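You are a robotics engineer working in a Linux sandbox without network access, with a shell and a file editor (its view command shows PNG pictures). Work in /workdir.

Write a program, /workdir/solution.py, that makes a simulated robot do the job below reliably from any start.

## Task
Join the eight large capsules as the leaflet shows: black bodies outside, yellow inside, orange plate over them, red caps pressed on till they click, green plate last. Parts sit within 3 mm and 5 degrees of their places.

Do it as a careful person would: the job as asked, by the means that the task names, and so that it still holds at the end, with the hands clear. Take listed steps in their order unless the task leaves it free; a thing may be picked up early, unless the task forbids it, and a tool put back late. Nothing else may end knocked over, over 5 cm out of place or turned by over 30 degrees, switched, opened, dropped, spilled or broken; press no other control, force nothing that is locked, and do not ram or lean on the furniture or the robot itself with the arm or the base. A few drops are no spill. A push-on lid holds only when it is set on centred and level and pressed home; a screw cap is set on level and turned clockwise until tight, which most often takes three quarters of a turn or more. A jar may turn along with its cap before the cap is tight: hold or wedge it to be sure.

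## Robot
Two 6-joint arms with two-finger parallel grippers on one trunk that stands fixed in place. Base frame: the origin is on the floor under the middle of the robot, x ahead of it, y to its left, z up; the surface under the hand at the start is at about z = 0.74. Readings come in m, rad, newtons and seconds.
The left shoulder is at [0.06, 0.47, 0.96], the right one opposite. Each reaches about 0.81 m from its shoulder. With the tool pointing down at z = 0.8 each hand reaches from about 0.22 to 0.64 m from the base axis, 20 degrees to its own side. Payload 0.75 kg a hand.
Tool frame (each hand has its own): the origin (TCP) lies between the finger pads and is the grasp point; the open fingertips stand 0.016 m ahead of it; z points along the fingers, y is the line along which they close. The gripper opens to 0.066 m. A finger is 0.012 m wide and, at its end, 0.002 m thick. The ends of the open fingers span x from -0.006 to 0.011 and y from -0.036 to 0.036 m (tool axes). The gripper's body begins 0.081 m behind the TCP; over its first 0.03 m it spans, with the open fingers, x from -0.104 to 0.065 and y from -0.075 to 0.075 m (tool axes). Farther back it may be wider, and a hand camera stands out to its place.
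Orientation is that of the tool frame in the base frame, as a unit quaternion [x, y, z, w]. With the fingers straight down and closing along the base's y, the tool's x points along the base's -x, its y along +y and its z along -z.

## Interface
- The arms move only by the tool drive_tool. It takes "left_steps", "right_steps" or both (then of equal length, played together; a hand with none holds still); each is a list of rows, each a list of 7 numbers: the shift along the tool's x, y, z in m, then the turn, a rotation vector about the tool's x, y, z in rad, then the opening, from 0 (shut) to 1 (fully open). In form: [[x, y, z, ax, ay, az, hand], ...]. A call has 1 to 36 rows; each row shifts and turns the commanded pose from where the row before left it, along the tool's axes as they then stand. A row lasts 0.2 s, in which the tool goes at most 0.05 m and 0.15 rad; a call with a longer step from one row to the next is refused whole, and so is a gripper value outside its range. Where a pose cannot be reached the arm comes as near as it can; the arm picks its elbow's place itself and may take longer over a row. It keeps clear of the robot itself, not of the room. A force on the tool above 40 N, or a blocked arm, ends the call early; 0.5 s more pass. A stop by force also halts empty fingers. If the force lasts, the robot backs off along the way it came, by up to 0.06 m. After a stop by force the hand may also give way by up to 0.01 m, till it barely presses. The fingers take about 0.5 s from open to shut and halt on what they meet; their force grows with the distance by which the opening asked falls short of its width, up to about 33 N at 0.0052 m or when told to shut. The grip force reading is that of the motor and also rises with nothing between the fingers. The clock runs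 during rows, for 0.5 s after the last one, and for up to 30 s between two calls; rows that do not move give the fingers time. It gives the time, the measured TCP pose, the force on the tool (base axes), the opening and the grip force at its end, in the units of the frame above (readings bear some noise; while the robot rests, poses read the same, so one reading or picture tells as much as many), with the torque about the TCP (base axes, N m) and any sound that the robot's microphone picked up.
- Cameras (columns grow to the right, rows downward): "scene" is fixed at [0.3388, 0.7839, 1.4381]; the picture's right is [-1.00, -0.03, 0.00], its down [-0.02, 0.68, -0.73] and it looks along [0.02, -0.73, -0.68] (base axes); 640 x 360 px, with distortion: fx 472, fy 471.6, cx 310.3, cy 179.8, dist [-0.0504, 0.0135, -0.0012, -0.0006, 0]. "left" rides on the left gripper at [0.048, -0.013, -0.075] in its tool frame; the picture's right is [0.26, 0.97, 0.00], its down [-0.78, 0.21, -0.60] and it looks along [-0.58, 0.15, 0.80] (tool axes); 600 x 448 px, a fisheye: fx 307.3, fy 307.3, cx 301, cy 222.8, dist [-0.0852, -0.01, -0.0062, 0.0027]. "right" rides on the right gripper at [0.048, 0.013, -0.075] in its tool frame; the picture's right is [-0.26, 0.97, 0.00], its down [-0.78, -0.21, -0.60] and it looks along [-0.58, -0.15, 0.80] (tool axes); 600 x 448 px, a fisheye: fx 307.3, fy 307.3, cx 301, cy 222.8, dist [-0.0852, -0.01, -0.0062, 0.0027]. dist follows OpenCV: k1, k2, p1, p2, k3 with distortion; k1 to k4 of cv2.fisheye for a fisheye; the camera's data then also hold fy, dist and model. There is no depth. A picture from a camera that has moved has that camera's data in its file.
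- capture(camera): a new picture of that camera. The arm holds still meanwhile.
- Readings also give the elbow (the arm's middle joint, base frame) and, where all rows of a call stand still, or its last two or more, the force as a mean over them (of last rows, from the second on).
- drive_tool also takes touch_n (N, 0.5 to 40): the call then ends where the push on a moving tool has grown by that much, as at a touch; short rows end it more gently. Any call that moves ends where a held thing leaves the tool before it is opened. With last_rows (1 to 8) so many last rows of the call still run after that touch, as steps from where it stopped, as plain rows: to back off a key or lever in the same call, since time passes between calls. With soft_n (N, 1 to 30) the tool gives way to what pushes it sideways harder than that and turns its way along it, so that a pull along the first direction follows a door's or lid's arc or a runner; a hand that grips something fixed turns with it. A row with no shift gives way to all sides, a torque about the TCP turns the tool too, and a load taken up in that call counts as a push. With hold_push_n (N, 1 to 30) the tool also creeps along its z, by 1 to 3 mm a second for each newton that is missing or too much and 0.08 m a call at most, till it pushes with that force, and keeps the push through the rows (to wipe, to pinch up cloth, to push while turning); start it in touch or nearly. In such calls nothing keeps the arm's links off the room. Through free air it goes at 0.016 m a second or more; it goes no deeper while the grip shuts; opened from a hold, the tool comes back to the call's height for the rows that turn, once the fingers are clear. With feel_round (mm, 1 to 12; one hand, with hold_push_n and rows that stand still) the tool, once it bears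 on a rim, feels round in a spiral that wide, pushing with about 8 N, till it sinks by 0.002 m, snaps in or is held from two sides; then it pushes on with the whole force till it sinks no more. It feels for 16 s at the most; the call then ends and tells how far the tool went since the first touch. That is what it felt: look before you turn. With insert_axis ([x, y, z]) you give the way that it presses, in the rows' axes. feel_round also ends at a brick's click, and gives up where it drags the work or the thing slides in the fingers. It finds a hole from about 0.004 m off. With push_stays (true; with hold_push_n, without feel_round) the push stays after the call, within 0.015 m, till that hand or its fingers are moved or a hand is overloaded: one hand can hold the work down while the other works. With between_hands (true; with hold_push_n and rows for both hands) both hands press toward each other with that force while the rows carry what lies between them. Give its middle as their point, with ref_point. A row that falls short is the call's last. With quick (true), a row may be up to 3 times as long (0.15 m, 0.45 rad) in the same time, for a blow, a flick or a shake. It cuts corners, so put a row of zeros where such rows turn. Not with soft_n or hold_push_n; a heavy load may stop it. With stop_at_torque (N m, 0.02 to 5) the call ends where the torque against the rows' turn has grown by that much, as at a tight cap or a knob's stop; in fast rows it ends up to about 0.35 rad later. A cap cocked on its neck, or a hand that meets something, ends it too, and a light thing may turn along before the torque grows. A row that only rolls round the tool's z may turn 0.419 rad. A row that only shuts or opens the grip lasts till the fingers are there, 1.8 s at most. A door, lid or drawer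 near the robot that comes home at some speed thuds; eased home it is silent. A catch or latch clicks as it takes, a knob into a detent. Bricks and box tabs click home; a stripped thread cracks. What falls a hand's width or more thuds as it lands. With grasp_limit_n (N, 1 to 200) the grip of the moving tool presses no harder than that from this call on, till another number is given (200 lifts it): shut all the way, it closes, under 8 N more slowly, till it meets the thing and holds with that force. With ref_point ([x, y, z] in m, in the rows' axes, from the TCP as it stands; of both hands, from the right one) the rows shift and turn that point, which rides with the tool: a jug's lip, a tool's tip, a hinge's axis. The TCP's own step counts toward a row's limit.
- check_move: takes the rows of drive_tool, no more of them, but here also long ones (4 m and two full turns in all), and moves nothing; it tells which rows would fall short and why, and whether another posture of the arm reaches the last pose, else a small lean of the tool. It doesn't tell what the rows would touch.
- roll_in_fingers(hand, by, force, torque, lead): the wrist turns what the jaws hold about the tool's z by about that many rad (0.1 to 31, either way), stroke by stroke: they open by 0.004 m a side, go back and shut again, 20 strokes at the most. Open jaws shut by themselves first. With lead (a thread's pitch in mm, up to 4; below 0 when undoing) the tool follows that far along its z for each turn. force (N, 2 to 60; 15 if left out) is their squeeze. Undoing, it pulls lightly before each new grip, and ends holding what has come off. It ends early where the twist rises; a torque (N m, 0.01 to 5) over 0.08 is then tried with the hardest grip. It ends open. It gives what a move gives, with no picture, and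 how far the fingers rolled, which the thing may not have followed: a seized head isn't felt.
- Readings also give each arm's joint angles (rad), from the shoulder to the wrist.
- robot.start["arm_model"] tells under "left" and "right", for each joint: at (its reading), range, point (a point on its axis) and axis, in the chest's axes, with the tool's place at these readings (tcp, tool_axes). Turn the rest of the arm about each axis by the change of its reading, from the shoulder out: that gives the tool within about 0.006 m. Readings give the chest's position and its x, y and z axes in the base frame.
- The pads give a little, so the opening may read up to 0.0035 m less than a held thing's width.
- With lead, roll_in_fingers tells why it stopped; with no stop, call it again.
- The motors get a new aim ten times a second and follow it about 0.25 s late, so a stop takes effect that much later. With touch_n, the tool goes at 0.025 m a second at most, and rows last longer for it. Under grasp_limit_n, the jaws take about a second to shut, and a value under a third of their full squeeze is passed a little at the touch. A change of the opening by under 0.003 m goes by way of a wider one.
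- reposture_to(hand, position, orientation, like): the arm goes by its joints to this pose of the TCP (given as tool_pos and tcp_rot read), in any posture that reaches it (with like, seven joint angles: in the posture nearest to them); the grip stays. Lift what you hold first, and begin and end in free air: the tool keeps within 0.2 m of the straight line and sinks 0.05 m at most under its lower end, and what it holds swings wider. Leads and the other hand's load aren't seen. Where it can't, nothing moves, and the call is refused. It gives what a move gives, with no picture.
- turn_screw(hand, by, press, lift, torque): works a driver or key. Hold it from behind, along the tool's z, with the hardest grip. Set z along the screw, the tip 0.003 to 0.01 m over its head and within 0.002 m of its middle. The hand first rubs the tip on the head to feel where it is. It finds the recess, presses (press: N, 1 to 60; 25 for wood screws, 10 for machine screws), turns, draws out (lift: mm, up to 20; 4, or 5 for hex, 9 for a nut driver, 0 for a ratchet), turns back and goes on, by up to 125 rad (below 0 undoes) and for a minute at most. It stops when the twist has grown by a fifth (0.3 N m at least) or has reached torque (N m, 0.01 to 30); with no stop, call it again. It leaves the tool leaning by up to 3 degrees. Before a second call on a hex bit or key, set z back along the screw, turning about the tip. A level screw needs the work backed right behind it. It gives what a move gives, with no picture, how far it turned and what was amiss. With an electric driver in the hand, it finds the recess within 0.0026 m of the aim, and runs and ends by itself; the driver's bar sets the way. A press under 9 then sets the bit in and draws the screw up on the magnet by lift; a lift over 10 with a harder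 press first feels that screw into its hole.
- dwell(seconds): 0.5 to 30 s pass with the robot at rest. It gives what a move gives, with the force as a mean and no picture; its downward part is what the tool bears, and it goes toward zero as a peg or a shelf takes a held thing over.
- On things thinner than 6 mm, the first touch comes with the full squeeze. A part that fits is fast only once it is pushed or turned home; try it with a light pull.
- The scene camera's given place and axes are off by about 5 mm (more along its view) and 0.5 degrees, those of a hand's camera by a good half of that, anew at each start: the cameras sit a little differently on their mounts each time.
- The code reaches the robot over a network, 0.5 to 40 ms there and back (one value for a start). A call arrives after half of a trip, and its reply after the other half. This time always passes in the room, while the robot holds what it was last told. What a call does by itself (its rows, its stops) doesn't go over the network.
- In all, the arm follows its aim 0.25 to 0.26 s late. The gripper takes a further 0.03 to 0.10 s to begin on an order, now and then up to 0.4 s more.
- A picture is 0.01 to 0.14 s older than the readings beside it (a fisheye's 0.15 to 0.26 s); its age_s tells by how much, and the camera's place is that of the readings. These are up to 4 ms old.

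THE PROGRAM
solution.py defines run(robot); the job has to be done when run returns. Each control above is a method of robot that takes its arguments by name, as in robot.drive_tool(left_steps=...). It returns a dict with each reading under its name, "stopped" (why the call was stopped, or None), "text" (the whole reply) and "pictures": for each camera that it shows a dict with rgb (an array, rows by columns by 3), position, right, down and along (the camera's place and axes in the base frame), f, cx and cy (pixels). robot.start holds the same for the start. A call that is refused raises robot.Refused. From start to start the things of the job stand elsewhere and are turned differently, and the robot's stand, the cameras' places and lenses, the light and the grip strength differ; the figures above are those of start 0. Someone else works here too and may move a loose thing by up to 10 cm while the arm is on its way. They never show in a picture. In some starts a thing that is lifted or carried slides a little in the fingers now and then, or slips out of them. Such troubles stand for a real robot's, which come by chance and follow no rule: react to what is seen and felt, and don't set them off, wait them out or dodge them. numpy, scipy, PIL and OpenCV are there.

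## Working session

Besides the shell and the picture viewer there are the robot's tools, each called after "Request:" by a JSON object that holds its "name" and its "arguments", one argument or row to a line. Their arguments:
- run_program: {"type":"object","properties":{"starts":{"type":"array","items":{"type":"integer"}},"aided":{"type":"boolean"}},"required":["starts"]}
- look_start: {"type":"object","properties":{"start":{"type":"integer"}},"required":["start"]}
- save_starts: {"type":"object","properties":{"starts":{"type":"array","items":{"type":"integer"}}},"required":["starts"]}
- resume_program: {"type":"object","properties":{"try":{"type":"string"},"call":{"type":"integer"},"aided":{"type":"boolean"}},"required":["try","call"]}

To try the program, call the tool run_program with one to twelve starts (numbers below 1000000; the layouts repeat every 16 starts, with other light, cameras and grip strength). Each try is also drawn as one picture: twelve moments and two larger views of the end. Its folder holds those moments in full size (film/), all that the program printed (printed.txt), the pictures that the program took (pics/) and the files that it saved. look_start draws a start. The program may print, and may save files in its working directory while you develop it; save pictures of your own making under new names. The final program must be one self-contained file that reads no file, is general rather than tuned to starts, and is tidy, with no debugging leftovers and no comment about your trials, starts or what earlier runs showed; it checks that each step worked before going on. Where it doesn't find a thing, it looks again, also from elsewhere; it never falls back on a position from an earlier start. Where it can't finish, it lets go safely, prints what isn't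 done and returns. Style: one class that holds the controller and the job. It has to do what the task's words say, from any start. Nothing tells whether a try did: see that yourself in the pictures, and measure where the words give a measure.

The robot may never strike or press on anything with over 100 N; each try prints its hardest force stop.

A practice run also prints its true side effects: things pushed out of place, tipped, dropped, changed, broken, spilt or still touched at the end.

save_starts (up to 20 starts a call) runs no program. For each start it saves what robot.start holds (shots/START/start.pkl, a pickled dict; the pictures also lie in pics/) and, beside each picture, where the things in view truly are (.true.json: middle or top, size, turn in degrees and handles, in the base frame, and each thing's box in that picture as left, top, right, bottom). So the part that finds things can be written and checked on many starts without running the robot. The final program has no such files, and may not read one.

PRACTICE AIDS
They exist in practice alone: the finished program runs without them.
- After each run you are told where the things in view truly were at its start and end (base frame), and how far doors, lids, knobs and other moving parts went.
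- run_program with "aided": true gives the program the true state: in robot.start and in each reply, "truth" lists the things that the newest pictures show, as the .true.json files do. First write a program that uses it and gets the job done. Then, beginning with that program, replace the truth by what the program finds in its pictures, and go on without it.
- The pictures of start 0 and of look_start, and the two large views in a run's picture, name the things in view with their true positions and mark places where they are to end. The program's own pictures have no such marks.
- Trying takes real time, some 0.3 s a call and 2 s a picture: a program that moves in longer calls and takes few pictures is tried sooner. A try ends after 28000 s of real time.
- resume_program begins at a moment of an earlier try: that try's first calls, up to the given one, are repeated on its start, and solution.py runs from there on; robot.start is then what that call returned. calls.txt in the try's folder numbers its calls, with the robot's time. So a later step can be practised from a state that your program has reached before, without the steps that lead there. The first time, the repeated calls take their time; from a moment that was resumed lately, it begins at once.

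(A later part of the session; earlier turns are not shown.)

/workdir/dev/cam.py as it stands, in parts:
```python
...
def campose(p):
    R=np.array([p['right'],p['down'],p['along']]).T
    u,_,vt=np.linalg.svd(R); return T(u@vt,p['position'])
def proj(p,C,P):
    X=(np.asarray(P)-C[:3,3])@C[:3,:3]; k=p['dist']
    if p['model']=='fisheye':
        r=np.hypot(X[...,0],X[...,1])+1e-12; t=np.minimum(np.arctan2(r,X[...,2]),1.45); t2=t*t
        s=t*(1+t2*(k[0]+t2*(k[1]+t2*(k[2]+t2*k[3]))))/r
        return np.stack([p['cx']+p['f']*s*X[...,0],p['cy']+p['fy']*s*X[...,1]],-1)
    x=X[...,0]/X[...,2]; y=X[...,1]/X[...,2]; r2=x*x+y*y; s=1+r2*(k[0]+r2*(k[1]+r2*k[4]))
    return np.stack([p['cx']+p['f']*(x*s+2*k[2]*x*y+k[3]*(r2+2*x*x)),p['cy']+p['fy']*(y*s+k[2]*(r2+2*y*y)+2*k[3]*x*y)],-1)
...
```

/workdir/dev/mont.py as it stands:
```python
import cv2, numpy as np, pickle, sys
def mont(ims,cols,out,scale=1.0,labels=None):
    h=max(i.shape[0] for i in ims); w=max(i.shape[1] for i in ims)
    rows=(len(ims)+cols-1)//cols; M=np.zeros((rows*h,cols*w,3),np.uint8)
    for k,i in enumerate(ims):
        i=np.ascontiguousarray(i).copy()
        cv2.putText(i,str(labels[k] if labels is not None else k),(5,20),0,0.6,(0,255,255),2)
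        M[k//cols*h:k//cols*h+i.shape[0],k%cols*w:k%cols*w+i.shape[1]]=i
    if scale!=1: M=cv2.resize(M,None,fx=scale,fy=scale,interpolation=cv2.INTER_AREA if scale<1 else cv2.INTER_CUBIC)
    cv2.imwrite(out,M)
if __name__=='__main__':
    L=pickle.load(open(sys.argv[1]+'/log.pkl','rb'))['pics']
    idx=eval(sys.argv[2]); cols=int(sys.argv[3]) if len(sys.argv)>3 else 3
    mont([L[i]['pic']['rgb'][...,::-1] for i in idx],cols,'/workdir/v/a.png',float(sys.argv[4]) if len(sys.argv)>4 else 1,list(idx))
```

Request:
{"name": "run_program", "arguments": {
  "starts": [1,3,5,6,7,11,12,13,14],
  "aided": true
}}

```text
start 1: the program ran to its end; ended at 82 s after 71 calls; force stops 0; side effects: none; picture: runs/005_start1/film.png
truly, at the start (base frame, m): large charcoal capsule body middle [0.596, 0.068, 0.769], turned -8.0 degrees; large turmeric capsule body middle [0.585, 0.435, 0.757], turned 60.0 degrees; large turmeric capsule body middle [0.351, 0.29, 0.769], turned 10.0 degrees; large charcoal capsule body middle [0.599, 0.164, 0.769], turned 12.0 degrees; large charcoal capsule body middle [0.546, 0.288, 0.769], turned -51.0 degrees; large turmeric capsule body middle [0.311, 0.346, 0.757], turned -76.0 degrees; large turmeric capsule body middle [0.356, 0.248, 0.769], turned -113.0 degrees; large charcoal capsule body middle [0.613, 0.254, 0.769], turned -103.0 degrees; large middle plate middle [0.395, 0.11, 0.767], turned -90.0 degrees; large capping plate middle [0.578, -0.214, 0.756], turned -179.0 degrees; large red cap middle [0.312, -0.119, 0.75], turned -145.0 degrees; large red cap middle [0.39, -0.055, 0.762], turned 61.0 degrees; large red cap middle [0.597, -0.108, 0.762], turned 79.0 degrees; large red cap middle [0.451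, 0.041, 0.762], turned 157.0 degrees; large red cap middle [0.556, -0.062, 0.762], turned 7.0 degrees; large red cap middle [0.33, 0.088, 0.762], turned 160.0 degrees
truly, at the end (base frame, m): large charcoal capsule body middle [0.596, 0.068, 0.769], turned -8.0 degrees; large turmeric capsule body middle [0.585, 0.435, 0.757], turned 60.0 degrees; large turmeric capsule body middle [0.351, 0.29, 0.769], turned 10.0 degrees; large charcoal capsule body middle [0.599, 0.164, 0.769], turned 12.0 degrees; large charcoal capsule body middle [0.546, 0.288, 0.769], turned -51.0 degrees; large turmeric capsule body middle [0.311, 0.346, 0.757], turned -76.0 degrees; large turmeric capsule body middle [0.356, 0.248, 0.769], turned -113.0 degrees; large charcoal capsule body middle [0.613, 0.254, 0.769], turned -103.0 degrees; large middle plate middle [0.395, 0.11, 0.767], turned -90.0 degrees; large capping plate middle [0.578, -0.214, 0.756], turned -179.0 degrees; large red cap middle [0.312, -0.119, 0.75], turned -145.0 degrees; large red cap middle [0.39, -0.055, 0.762], turned 61.0 degrees; large red cap middle [0.597, -0.108, 0.762], turned 79.0 degrees; large red cap middle [0.451, 0.041, 0.762], turned 157.0 degrees; large red cap middle [0.556, -0.062, 0.762], turned 7.0 degrees; large red cap middle [0.33, 0.088, 0.762], turned 160.0 degrees

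start 3: the program ran to its end; ended at 102 s after 87 calls; force stops 0; side effects: none; picture: runs/005_start3/film.png
truly, at the start (base frame, m): large charcoal capsule body middle [0.515, 0.214, 0.769], turned -45.0 degrees; large turmeric capsule body middle [0.567, 0.076, 0.769], turned 161.0 degrees; large turmeric capsule body middle [0.607, -0.031, 0.757], turned 9.0 degrees; large charcoal capsule body middle [0.55, 0.221, 0.769], turned 56.0 degrees; large charcoal capsule body middle [0.28, 0.074, 0.769], turned -102.0 degrees; large turmeric capsule body middle [0.572, 0.018, 0.769], turned 146.0 degrees; large turmeric capsule body middle [0.316, 0.296, 0.769], turned 111.0 degrees; large charcoal capsule body middle [0.279, 0.12, 0.769], turned -129.0 degrees; large middle plate middle [0.345, 0.01, 0.767], turned -90.0 degrees; large capping plate middle [0.493, -0.326, 0.756], turned 84.0 degrees; large red cap middle [0.639, -0.107, 0.749], turned -155.0 degrees; large red cap middle [0.247, -0.036, 0.75], turned -133.0 degrees; large red cap middle [0.312, -0.144, 0.762], turned 127.0 degrees; large red cap middle [0.394, -0.142, 0.762], turned -140.0 degrees; large red cap middle [0.539, -0.025, 0.762], turned -83.0 degrees; large red cap middle [0.398, -0.097, 0.762], turned -168.0 degrees
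truly, at the end (base frame, m): large charcoal capsule body middle [0.515, 0.214, 0.769], turned -45.0 degrees; large turmeric capsule body middle [0.567, 0.076, 0.769], turned 161.0 degrees; large turmeric capsule body middle [0.607, -0.031, 0.757], turned 9.0 degrees; large charcoal capsule body middle [0.55, 0.221, 0.769], turned 56.0 degrees; large charcoal capsule body middle [0.28, 0.074, 0.769], turned -102.0 degrees; large turmeric capsule body middle [0.572, 0.018, 0.769], turned 146.0 degrees; large turmeric capsule body middle [0.316, 0.296, 0.769], turned 111.0 degrees; large charcoal capsule body middle [0.279, 0.12, 0.769], turned -129.0 degrees; large middle plate middle [0.345, 0.01, 0.767], turned -90.0 degrees; large capping plate middle [0.493, -0.326, 0.756], turned 84.0 degrees; large red cap middle [0.639, -0.107, 0.749], turned -155.0 degrees; large red cap middle [0.247, -0.036, 0.75], turned -133.0 degrees; large red cap middle [0.312, -0.144, 0.762], turned 127.0 degrees; large red cap middle [0.394, -0.142, 0.762], turned -140.0 degrees; large red cap middle [0.539, -0.025, 0.762], turned -83.0 degrees; large red cap middle [0.398, -0.097, 0.762], turned -168.0 degrees

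start 5: the program ran to its end; ended at 88 s after 75 calls; force stops 0; side effects: none; picture: runs/005_start5/film.png
truly, at the start (base frame, m): large charcoal capsule body middle [0.401, 0.443, 0.757], turned -132.0 degrees; large turmeric capsule body middle [0.409, 0.288, 0.769], turned 17.0 degrees; large turmeric capsule body middle [0.404, 0.409, 0.769], turned 79.0 degrees; large charcoal capsule body middle [0.601, 0.454, 0.757], turned 16.0 degrees; large charcoal capsule body middle [0.363, 0.255, 0.757], turned -157.0 degrees; large turmeric capsule body middle [0.462, 0.486, 0.757], turned 88.0 degrees; large turmeric capsule body middle [0.646, 0.262, 0.769], turned -17.0 degrees; large charcoal capsule body middle [0.686, 0.193, 0.769], turned 173.0 degrees; large middle plate middle [0.445, 0.11, 0.767], turned -90.0 degrees; large capping plate middle [0.66, -0.103, 0.77], turned -90.0 degrees; large red cap middle [0.439, -0.262, 0.749], turned 50.0 degrees; large red cap middle [0.421, -0.146, 0.762], turned -135.0 degrees; large red cap middle [0.609, -0.231, 0.75], turned 164.0 degrees; large red cap middle [0.494, 0.243, 0.762], turned 158.0 degrees; large red cap middle [0.516, -0.055, 0.762], turned -90.0 degrees; large red cap middle [0.391, -0.061, 0.762], turned -178.0 degrees
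truly, at the end (base frame, m): large charcoal capsule body middle [0.401, 0.443, 0.757], turned -132.0 degrees; large turmeric capsule body middle [0.409, 0.288, 0.769], turned 17.0 degrees; large turmeric capsule body middle [0.404, 0.409, 0.769], turned 79.0 degrees; large charcoal capsule body middle [0.601, 0.454, 0.757], turned 16.0 degrees; large charcoal capsule body middle [0.363, 0.255, 0.757], turned -157.0 degrees; large turmeric capsule body middle [0.462, 0.486, 0.757], turned 88.0 degrees; large turmeric capsule body middle [0.646, 0.262, 0.769], turned -17.0 degrees; large charcoal capsule body middle [0.686, 0.193, 0.769], turned 173.0 degrees; large middle plate middle [0.445, 0.11, 0.767], turned -90.0 degrees; large capping plate middle [0.66, -0.103, 0.77], turned -90.0 degrees; large red cap middle [0.439, -0.262, 0.749], turned 50.0 degrees; large red cap middle [0.694, 0.163, 0.762], turned -170.0 degrees; large red cap middle [0.421, -0.146, 0.762], turned -135.0 degrees; large red cap middle [0.609, -0.231, 0.75], turned 164.0 degrees; large red cap middle [0.494, 0.243, 0.762], turned 158.0 degrees; large red cap middle [0.516, -0.055, 0.762], turned -90.0 degrees
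skip right [ 0.66  -0.103  0.77 ]

start 6: the program ran to its end; ended at 84 s after 71 calls; force stops 0; side effects: none; picture: runs/005_start6/film.png
truly, at the start (base frame, m): large charcoal capsule body middle [0.268, 0.079, 0.757], turned 38.0 degrees; large turmeric capsule body middle [0.549, 0.103, 0.769], turned -54.0 degrees; large turmeric capsule body middle [0.544, 0.206, 0.769], turned -28.0 degrees; large charcoal capsule body middle [0.395, 0.144, 0.769], turned 16.0 degrees; large charcoal capsule body middle [0.289, 0.254, 0.769], turned 24.0 degrees; large turmeric capsule body middle [0.497, 0.346, 0.757], turned 148.0 degrees; large turmeric capsule body middle [0.575, 0.0, 0.769], turned -128.0 degrees; large charcoal capsule body middle [0.279, 0.296, 0.769], turned 53.0 degrees; large middle plate middle [0.345, 0.01, 0.767], turned -90.0 degrees; large capping plate middle [0.56, -0.203, 0.77], turned -90.0 degrees; large red cap middle [0.401, -0.211, 0.762], turned -79.0 degrees; large red cap middle [0.645, -0.242, 0.75], turned -100.0 degrees; large red cap middle [0.283, -0.318, 0.75], turned 63.0 degrees; large red cap middle [0.489, -0.356, 0.75], turned 91.0 degrees; large red cap middle [0.393, -0.269, 0.762], turned 180.0 degrees; large red cap middle [0.331, -0.272, 0.762], turned 9.0 degrees
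truly, at the end (base frame, m): large charcoal capsule body middle [0.268, 0.079, 0.757], turned 38.0 degrees; large turmeric capsule body middle [0.549, 0.103, 0.769], turned -54.0 degrees; large turmeric capsule body middle [0.544, 0.206, 0.769], turned -28.0 degrees; large charcoal capsule body middle [0.395, 0.144, 0.769], turned 16.0 degrees; large charcoal capsule body middle [0.289, 0.254, 0.769], turned 24.0 degrees; large turmeric capsule body middle [0.497, 0.346, 0.757], turned 148.0 degrees; large turmeric capsule body middle [0.575, 0.0, 0.769], turned -128.0 degrees; large charcoal capsule body middle [0.279, 0.296, 0.769], turned 53.0 degrees; large middle plate middle [0.345, 0.01, 0.767], turned -90.0 degrees; large capping plate middle [0.56, -0.203, 0.77], turned -90.0 degrees; large red cap middle [0.401, -0.211, 0.762], turned -79.0 degrees; large red cap middle [0.645, -0.242, 0.75], turned -100.0 degrees; large red cap middle [0.283, -0.318, 0.75], turned 63.0 degrees; large red cap middle [0.489, -0.356, 0.75], turned 91.0 degrees; large red cap middle [0.393, -0.269, 0.762], turned 180.0 degrees; large red cap middle [0.331, -0.272, 0.762], turned 9.0 degrees

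start 7: the program ran to its end; ended at 78 s after 71 calls; force stops 0; side effects: none; picture: runs/005_start7/film.png
truly, at the start (base frame, m): large charcoal capsule body middle [0.5, 0.199, 0.769], turned -128.0 degrees; large turmeric capsule body middle [0.288, -0.066, 0.769], turned 27.0 degrees; large turmeric capsule body middle [0.545, -0.199, 0.769], turned -67.0 degrees; large charcoal capsule body middle [0.416, 0.169, 0.769], turned 141.0 degrees; large charcoal capsule body middle [0.392, 0.265, 0.757], turned -32.0 degrees; large turmeric capsule body middle [0.31, 0.079, 0.769], turned 175.0 degrees; large turmeric capsule body middle [0.387, -0.215, 0.769], turned -77.0 degrees; large charcoal capsule body middle [0.576, 0.095, 0.769], turned -140.0 degrees; large middle plate middle [0.345, -0.09, 0.767], turned -90.0 degrees; large capping plate middle [0.548, -0.466, 0.746], turned -12.0 degrees; large red cap middle [0.551, -0.076, 0.762], turned -113.0 degrees; large red cap middle [0.522, -0.362, 0.762], turned -45.0 degrees; large red cap middle [0.538, -0.315, 0.762], turned -36.0 degrees; large red cap middle [0.262, -0.184, 0.75], turned -97.0 degrees; large red cap middle [0.499, -0.234, 0.762], turned 9.0 degrees; large red cap middle [0.34, -0.428, 0.75], turned -22.0 degrees
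truly, at the end (base frame, m): large charcoal capsule body middle [0.5, 0.199, 0.769], turned -128.0 degrees; large turmeric capsule body middle [0.288, -0.066, 0.769], turned 27.0 degrees; large turmeric capsule body middle [0.545, -0.199, 0.769], turned -67.0 degrees; large charcoal capsule body middle [0.416, 0.169, 0.769], turned 141.0 degrees; large charcoal capsule body middle [0.392, 0.265, 0.757], turned -32.0 degrees; large turmeric capsule body middle [0.31, 0.079, 0.769], turned 175.0 degrees; large turmeric capsule body middle [0.387, -0.215, 0.769], turned -77.0 degrees; large charcoal capsule body middle [0.576, 0.095, 0.769], turned -140.0 degrees; large middle plate middle [0.345, -0.09, 0.767], turned -90.0 degrees; large capping plate middle [0.548, -0.466, 0.746], turned -12.0 degrees; large red cap middle [0.551, -0.076, 0.762], turned -113.0 degrees; large red cap middle [0.522, -0.362, 0.762], turned -45.0 degrees; large red cap middle [0.538, -0.315, 0.762], turned -36.0 degrees; large red cap middle [0.262, -0.184, 0.75], turned -97.0 degrees; large red cap middle [0.499, -0.234, 0.762], turned 9.0 degrees; large red cap middle [0.34, -0.428, 0.75], turned -22.0 degrees

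start 11: the program ran to its end; ended at 87 s after 79 calls; force stops 0; side effects: none; picture: runs/005_start11/film.png
truly, at the start (base frame, m): large charcoal capsule body middle [0.377, 0.238, 0.757], turned 29.0 degrees; large turmeric capsule body middle [0.488, 0.075, 0.769], turned -79.0 degrees; large turmeric capsule body middle [0.369, 0.273, 0.757], turned 49.0 degrees; large charcoal capsule body middle [0.478, 0.262, 0.757], turned 28.0 degrees; large charcoal capsule body middle [0.426, 0.268, 0.757], turned -44.0 degrees; large turmeric capsule body middle [0.539, 0.124, 0.769], turned -24.0 degrees; large turmeric capsule body middle [0.307, 0.046, 0.769], turned -107.0 degrees; large charcoal capsule body middle [0.553, 0.039, 0.769], turned 11.0 degrees; large middle plate middle [0.345, -0.09, 0.767], turned -90.0 degrees; large capping plate middle [0.576, -0.39, 0.758], turned -1.0 degrees; large red cap middle [0.51, -0.244, 0.762], turned -166.0 degrees; large red cap middle [0.278, -0.137, 0.762], turned 122.0 degrees; large red cap middle [0.314, -0.311, 0.762], turned 50.0 degrees; large red cap middle [0.373, -0.212, 0.762], turned -142.0 degrees; large red cap middle [0.319, -0.456, 0.75], turned 155.0 degrees; large red cap middle [0.29, -0.074, 0.762], turned -104.0 degrees
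truly, at the end (base frame, m): large charcoal capsule body middle [0.377, 0.238, 0.757], turned 29.0 degrees; large turmeric capsule body middle [0.488, 0.075, 0.769], turned -79.0 degrees; large turmeric capsule body middle [0.369, 0.273, 0.757], turned 49.0 degrees; large charcoal capsule body middle [0.478, 0.262, 0.757], turned 28.0 degrees; large charcoal capsule body middle [0.426, 0.268, 0.757], turned -44.0 degrees; large turmeric capsule body middle [0.539, 0.124, 0.769], turned -24.0 degrees; large turmeric capsule body middle [0.307, 0.046, 0.769], turned -107.0 degrees; large charcoal capsule body middle [0.553, 0.039, 0.769], turned 11.0 degrees; large middle plate middle [0.345, -0.09, 0.767], turned -90.0 degrees; large capping plate middle [0.576, -0.39, 0.758], turned -1.0 degrees; large red cap middle [0.51, -0.244, 0.762], turned -166.0 degrees; large red cap middle [0.278, -0.137, 0.762], turned 122.0 degrees; large red cap middle [0.314, -0.311, 0.762], turned 50.0 degrees; large red cap middle [0.373, -0.212, 0.762], turned -142.0 degrees; large red cap middle [0.319, -0.456, 0.75], turned 155.0 degrees; large red cap middle [0.29, -0.074, 0.762], turned -104.0 degrees

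start 12: the program ran to its end; ended at 89 s after 75 calls; force stops 0; side effects: none; picture: runs/005_start12/film.png
truly, at the start (base frame, m): large charcoal capsule body middle [0.346, 0.355, 0.769], turned 46.0 degrees; large turmeric capsule body middle [0.451, 0.073, 0.769], turned -105.0 degrees; large turmeric capsule body middle [0.608, 0.235, 0.769], turned 158.0 degrees; large charcoal capsule body middle [0.44, -0.07, 0.769], turned 12.0 degrees; large charcoal capsule body middle [0.334, 0.391, 0.757], turned 33.0 degrees; large turmeric capsule body middle [0.373, -0.061, 0.769], turned -159.0 degrees; large turmeric capsule body middle [0.454, 0.253, 0.769], turned -26.0 degrees; large charcoal capsule body middle [0.455, 0.135, 0.769], turned 4.0 degrees; large middle plate middle [0.395, 0.06, 0.767], turned -90.0 degrees; large capping plate middle [0.622, 0.023, 0.758], turned 92.0 degrees; large red cap middle [0.302, -0.179, 0.75], turned -36.0 degrees; large red cap middle [0.297, 0.178, 0.75], turned 67.0 degrees; large red cap middle [0.453, 0.104, 0.762], turned -89.0 degrees; large red cap middle [0.655, -0.226, 0.75], turned -157.0 degrees; large red cap middle [0.549, -0.125, 0.762], turned 15.0 degrees; large red cap middle [0.347, -0.239, 0.762], turned -23.0 degrees
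truly, at the end (base frame, m): large charcoal capsule body middle [0.346, 0.355, 0.769], turned 46.0 degrees; large turmeric capsule body middle [0.451, 0.073, 0.769], turned -105.0 degrees; large turmeric capsule body middle [0.608, 0.235, 0.769], turned 158.0 degrees; large charcoal capsule body middle [0.44, -0.07, 0.769], turned 12.0 degrees; large charcoal capsule body middle [0.334, 0.391, 0.757], turned 33.0 degrees; large turmeric capsule body middle [0.373, -0.061, 0.769], turned -159.0 degrees; large turmeric capsule body middle [0.454, 0.253, 0.769], turned -26.0 degrees; large charcoal capsule body middle [0.455, 0.135, 0.769], turned 4.0 degrees; large middle plate middle [0.395, 0.06, 0.767], turned -90.0 degrees; large capping plate middle [0.622, 0.023, 0.758], turned 92.0 degrees; large red cap middle [0.302, -0.179, 0.75], turned -36.0 degrees; large red cap middle [0.297, 0.178, 0.75], turned 67.0 degrees; large red cap middle [0.453, 0.104, 0.762], turned -89.0 degrees; large red cap middle [0.655, -0.226, 0.75], turned -157.0 degrees; large red cap middle [0.549, -0.125, 0.762], turned 15.0 degrees; large red cap middle [0.347, -0.239, 0.762], turned -23.0 degrees
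skip left [0.622 0.023 0.758]

start 13: the program ran to its end; ended at 99 s after 87 calls; force stops 0; side effects: none; picture: runs/005_start13/film.png
truly, at the start (base frame, m): large charcoal capsule body middle [0.299, 0.067, 0.747], turned 95.0 degrees; large turmeric capsule body middle [0.375, 0.259, 0.757], turned -71.0 degrees; large turmeric capsule body middle [0.33, -0.006, 0.769], turned 63.0 degrees; large charcoal capsule body middle [0.578, 0.202, 0.769], turned 56.0 degrees; large charcoal capsule body middle [0.516, 0.285, 0.757], turned -176.0 degrees; large turmeric capsule body middle [0.459, -0.23, 0.769], turned 51.0 degrees; large turmeric capsule body middle [0.557, 0.114, 0.769], turned -20.0 degrees; large charcoal capsule body middle [0.562, 0.047, 0.769], turned -87.0 degrees; large middle plate middle [0.395, -0.09, 0.767], turned -90.0 degrees; large capping plate middle [0.578, -0.435, 0.756], turned -75.0 degrees; large red cap middle [0.306, -0.276, 0.75], turned 44.0 degrees; large red cap middle [0.389, -0.469, 0.75], turned -107.0 degrees; large red cap middle [0.453, -0.101, 0.762], turned 178.0 degrees; large red cap middle [0.34, -0.298, 0.762], turned 78.0 degrees; large red cap middle [0.594, 0.01, 0.762], turned 19.0 degrees; large red cap middle [0.467, -0.357, 0.762], turned 99.0 degrees
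truly, at the end (base frame, m): large charcoal capsule body middle [0.299, 0.067, 0.747], turned 95.0 degrees; large turmeric capsule body middle [0.375, 0.259, 0.757], turned -71.0 degrees; large turmeric capsule body middle [0.33, -0.006, 0.769], turned 63.0 degrees; large charcoal capsule body middle [0.578, 0.202, 0.769], turned 56.0 degrees; large charcoal capsule body middle [0.516, 0.285, 0.757], turned -176.0 degrees; large turmeric capsule body middle [0.459, -0.23, 0.769], turned 51.0 degrees; large turmeric capsule body middle [0.557, 0.114, 0.769], turned -20.0 degrees; large charcoal capsule body middle [0.562, 0.047, 0.769], turned -87.0 degrees; large middle plate middle [0.395, -0.09, 0.767], turned -90.0 degrees; large capping plate middle [0.578, -0.435, 0.756], turned -75.0 degrees; large red cap middle [0.306, -0.276, 0.75], turned 44.0 degrees; large red cap middle [0.389, -0.469, 0.75], turned -107.0 degrees; large red cap middle [0.453, -0.101, 0.762], turned 178.0 degrees; large red cap middle [0.34, -0.298, 0.762], turned 78.0 degrees; large red cap middle [0.594, 0.01, 0.762], turned 19.0 degrees; large red cap middle [0.467, -0.357, 0.762], turned 99.0 degrees

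start 14: the program ran to its end; ended at 91 s after 71 calls; force stops 0; side effects: none; picture: runs/005_start14/film.png
truly, at the start (base frame, m): large charcoal capsule body middle [0.42, 0.225, 0.769], turned -6.0 degrees; large turmeric capsule body middle [0.677, 0.223, 0.769], turned -146.0 degrees; large turmeric capsule body middle [0.618, 0.172, 0.769], turned -42.0 degrees; large charcoal capsule body middle [0.673, -0.051, 0.769], turned 77.0 degrees; large charcoal capsule body middle [0.382, 0.252, 0.769], turned 57.0 degrees; large turmeric capsule body middle [0.504, 0.218, 0.769], turned -100.0 degrees; large turmeric capsule body middle [0.358, -0.027, 0.757], turned 90.0 degrees; large charcoal capsule body middle [0.391, 0.295, 0.769], turned -84.0 degrees; large middle plate middle [0.445, 0.01, 0.767], turned -90.0 degrees; large capping plate middle [0.511, -0.398, 0.746], turned -7.0 degrees; large red cap middle [0.425, -0.263, 0.762], turned 143.0 degrees; large red cap middle [0.379, -0.323, 0.75], turned 156.0 degrees; large red cap middle [0.538, -0.282, 0.762], turned -137.0 degrees; large red cap middle [0.687, -0.124, 0.762], turned 162.0 degrees; large red cap middle [0.61, -0.256, 0.762], turned 141.0 degrees; large red cap middle [0.469, -0.138, 0.762], turned -127.0 degrees
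truly, at the end (base frame, m): large charcoal capsule body middle [0.42, 0.225, 0.769], turned -6.0 degrees; large turmeric capsule body middle [0.677, 0.223, 0.769], turned -146.0 degrees; large turmeric capsule body middle [0.618, 0.172, 0.769], turned -42.0 degrees; large charcoal capsule body middle [0.673, -0.051, 0.769], turned 77.0 degrees; large charcoal capsule body middle [0.382, 0.252, 0.769], turned 57.0 degrees; large turmeric capsule body middle [0.504, 0.218, 0.769], turned -100.0 degrees; large turmeric capsule body middle [0.358, -0.027, 0.757], turned 90.0 degrees; large charcoal capsule body middle [0.391, 0.295, 0.769], turned -84.0 degrees; large middle plate middle [0.445, 0.01, 0.767], turned -90.0 degrees; large capping plate middle [0.511, -0.398, 0.746], turned -7.0 degrees; large red cap middle [0.425, -0.263, 0.762], turned 143.0 degrees; large red cap middle [0.379, -0.323, 0.75], turned 156.0 degrees; large red cap middle [0.538, -0.282, 0.762], turned -137.0 degrees; large red cap middle [0.687, -0.124, 0.762], turned 162.0 degrees; large red cap middle [0.61, -0.256, 0.762], turned 141.0 degrees; large red cap middle [0.469, -0.138, 0.762], turned -127.0 degrees
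skip right [ 0.673 -0.051  0.769]
```

```bash
cd /workdir/dev
python3 -c "
from edge import *; import pickle
from mont import mont
ims=[];lab=[]
for s in (3,5,11,12,13):
    D=pickle.load(open(f'../runs/005_start{s}/log.pkl','rb'))
    for i,l in enumerate(D['pics']):
        if l['cam']=='scene': continue
        p=l['pic']; C=campose(p)
        for t in l['truth']:
            if t['tilt']>20 and np.linalg.norm(C[:3,3]-t['centre'])<0.19:
                u=proj(p,C,np.array(t['centre'])).astype(int)
                if 60<u[0]<540 and 60<u[1]<388:
                    ims.append(cv2.resize(p['rgb'][u[1]-55:u[1]+55,u[0]-55:u[0]+55,::-1],None,fx=3,fy=3,interpolation=cv2.INTER_CUBIC)); lab.append(f'{s}/{i} t{t[\"tilt\"]}')
mont(ims,6,'../v/a.png',1,lab)
ims=[];lab=[]
for s,ii in ((13,(1,2,3,4)),(6,(1,3,8,12)),(14,(9,10,11,12))):
    D=pickle.load(open(f'../runs/005_start{s}/log.pkl','rb'))
    for i in ii: ims.append(D['pics'][i]['pic']['rgb'][...,::-1]); lab.append(f'{s}/{i}')
mont(ims,4,'../v/b.png',0.8,lab)
"
```

```text
(no output)
```

View /workdir/v/a.png

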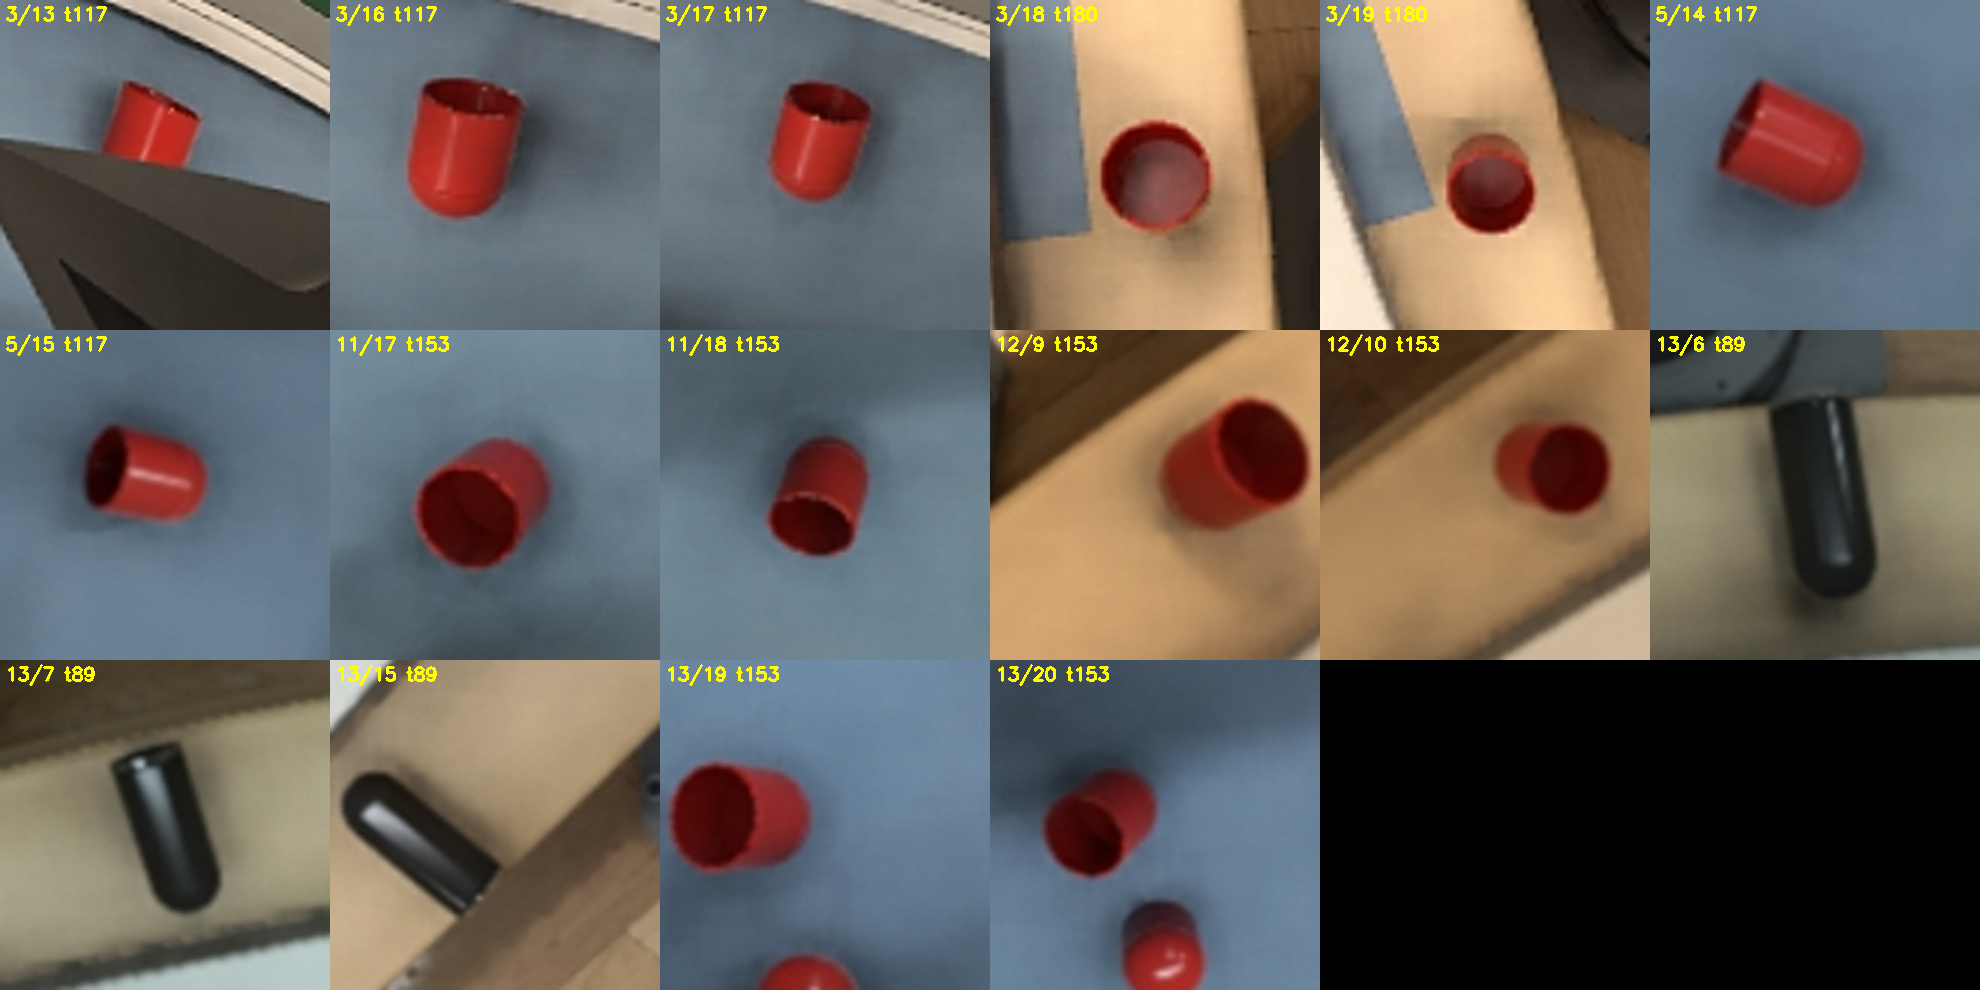

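View /workdir/v/b.png

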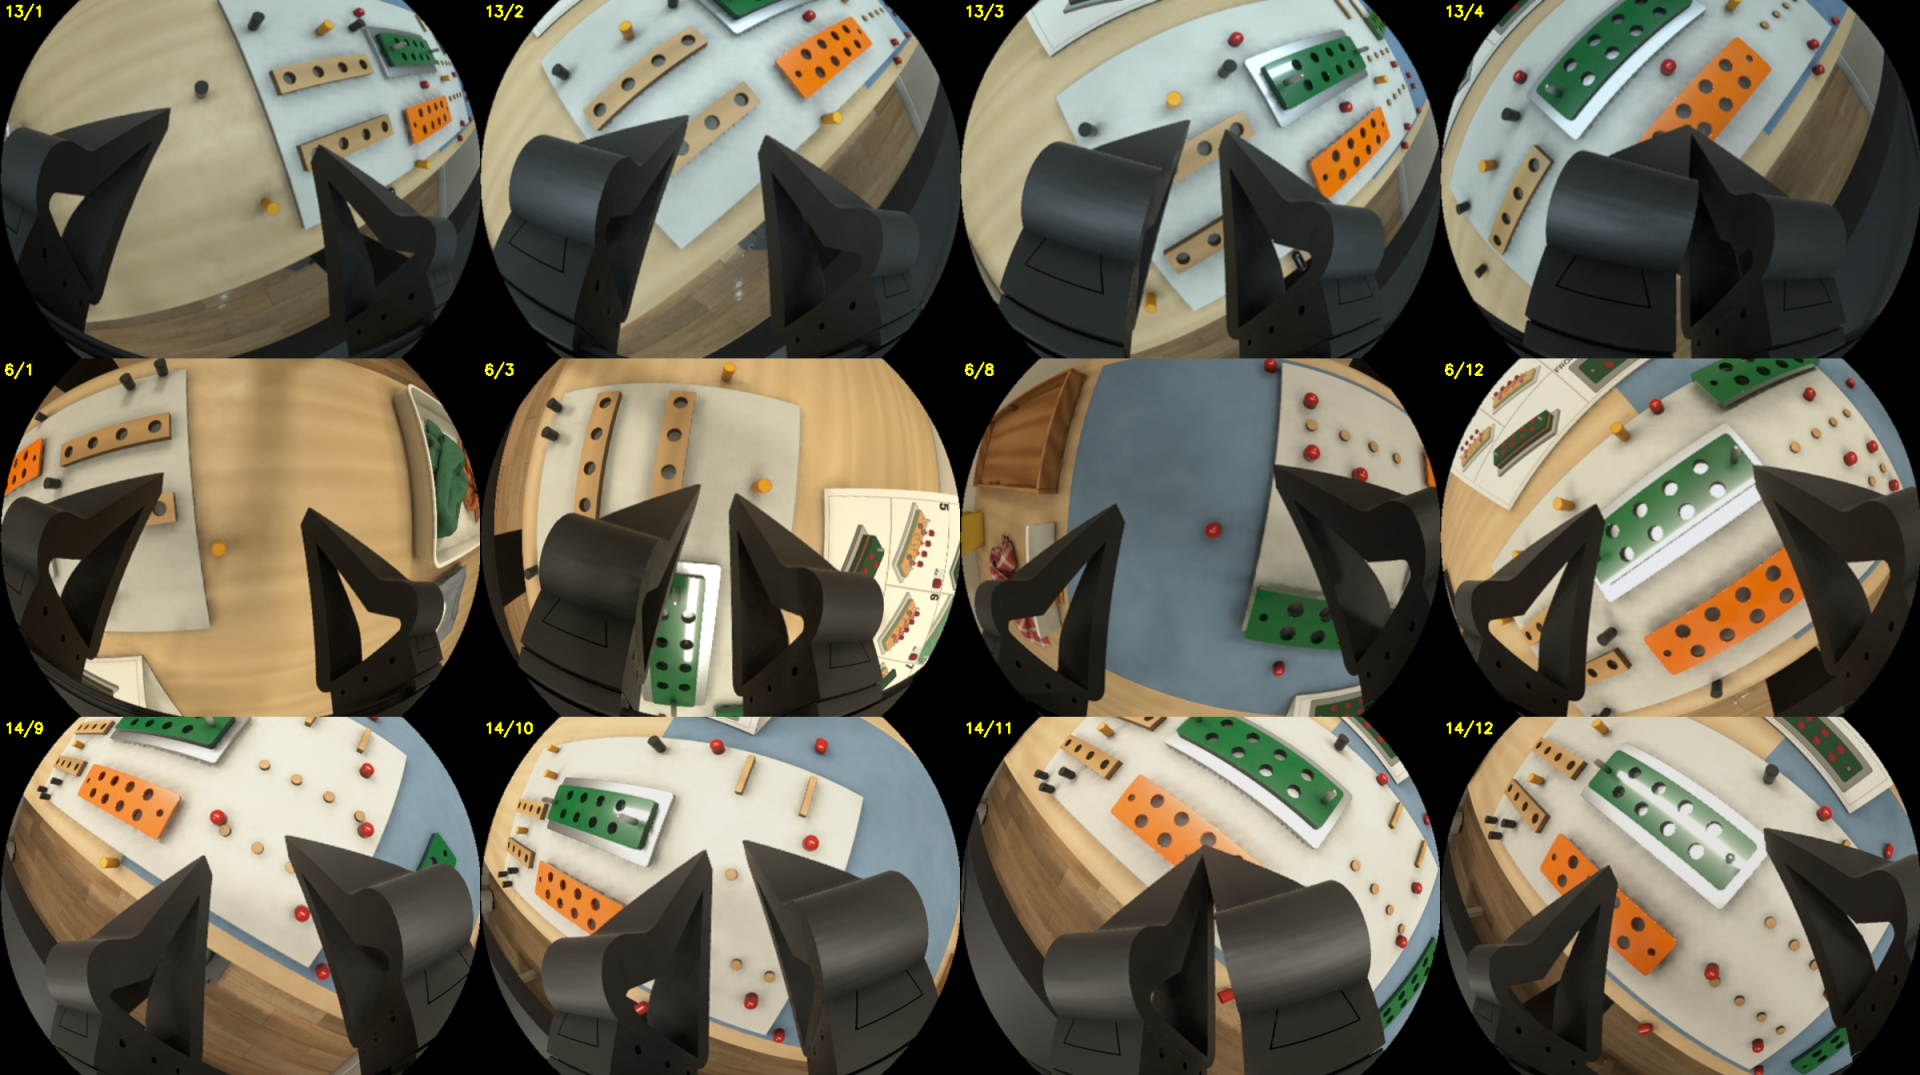

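```bash
cd /workdir/dev
python3 -c "
from edge import *; import pickle
from mont import mont
D=pickle.load(open(f'../runs/005_start14/log.pkl','rb'))
ims=[]
for i in (12,9,10,11):
    l=D['pics'][i]; print(l['r']['right_finger_gap'])
    im=(255*(l['pic']['rgb'][110:448,140:460,::-1]/255.)**0.55).astype(np.uint8)
    im=cv2.resize(im,None,fx=3,fy=3,interpolation=cv2.INTER_CUBIC)
    for x in range(150,460,50): im[::6,(x-140)*3+1]=(255,0,0); cv2.putText(im,str(x),((x-140)*3,40),0,0.5,(255,0,0))
    for y in range(150,448,50): im[(y-110)*3+1,::6]=(255,0,0); cv2.putText(im,str(y),(0,(y-110)*3),0,0.5,(255,0,0))
    ims.append(im)
mont([ims[0],ims[2]],2,'../v/a.png')
mont([ims[1][:500],ims[3][:500]],2,'../v/b.png')
"
```

```text
0.0653
0.0328
0.0151
0.0
```

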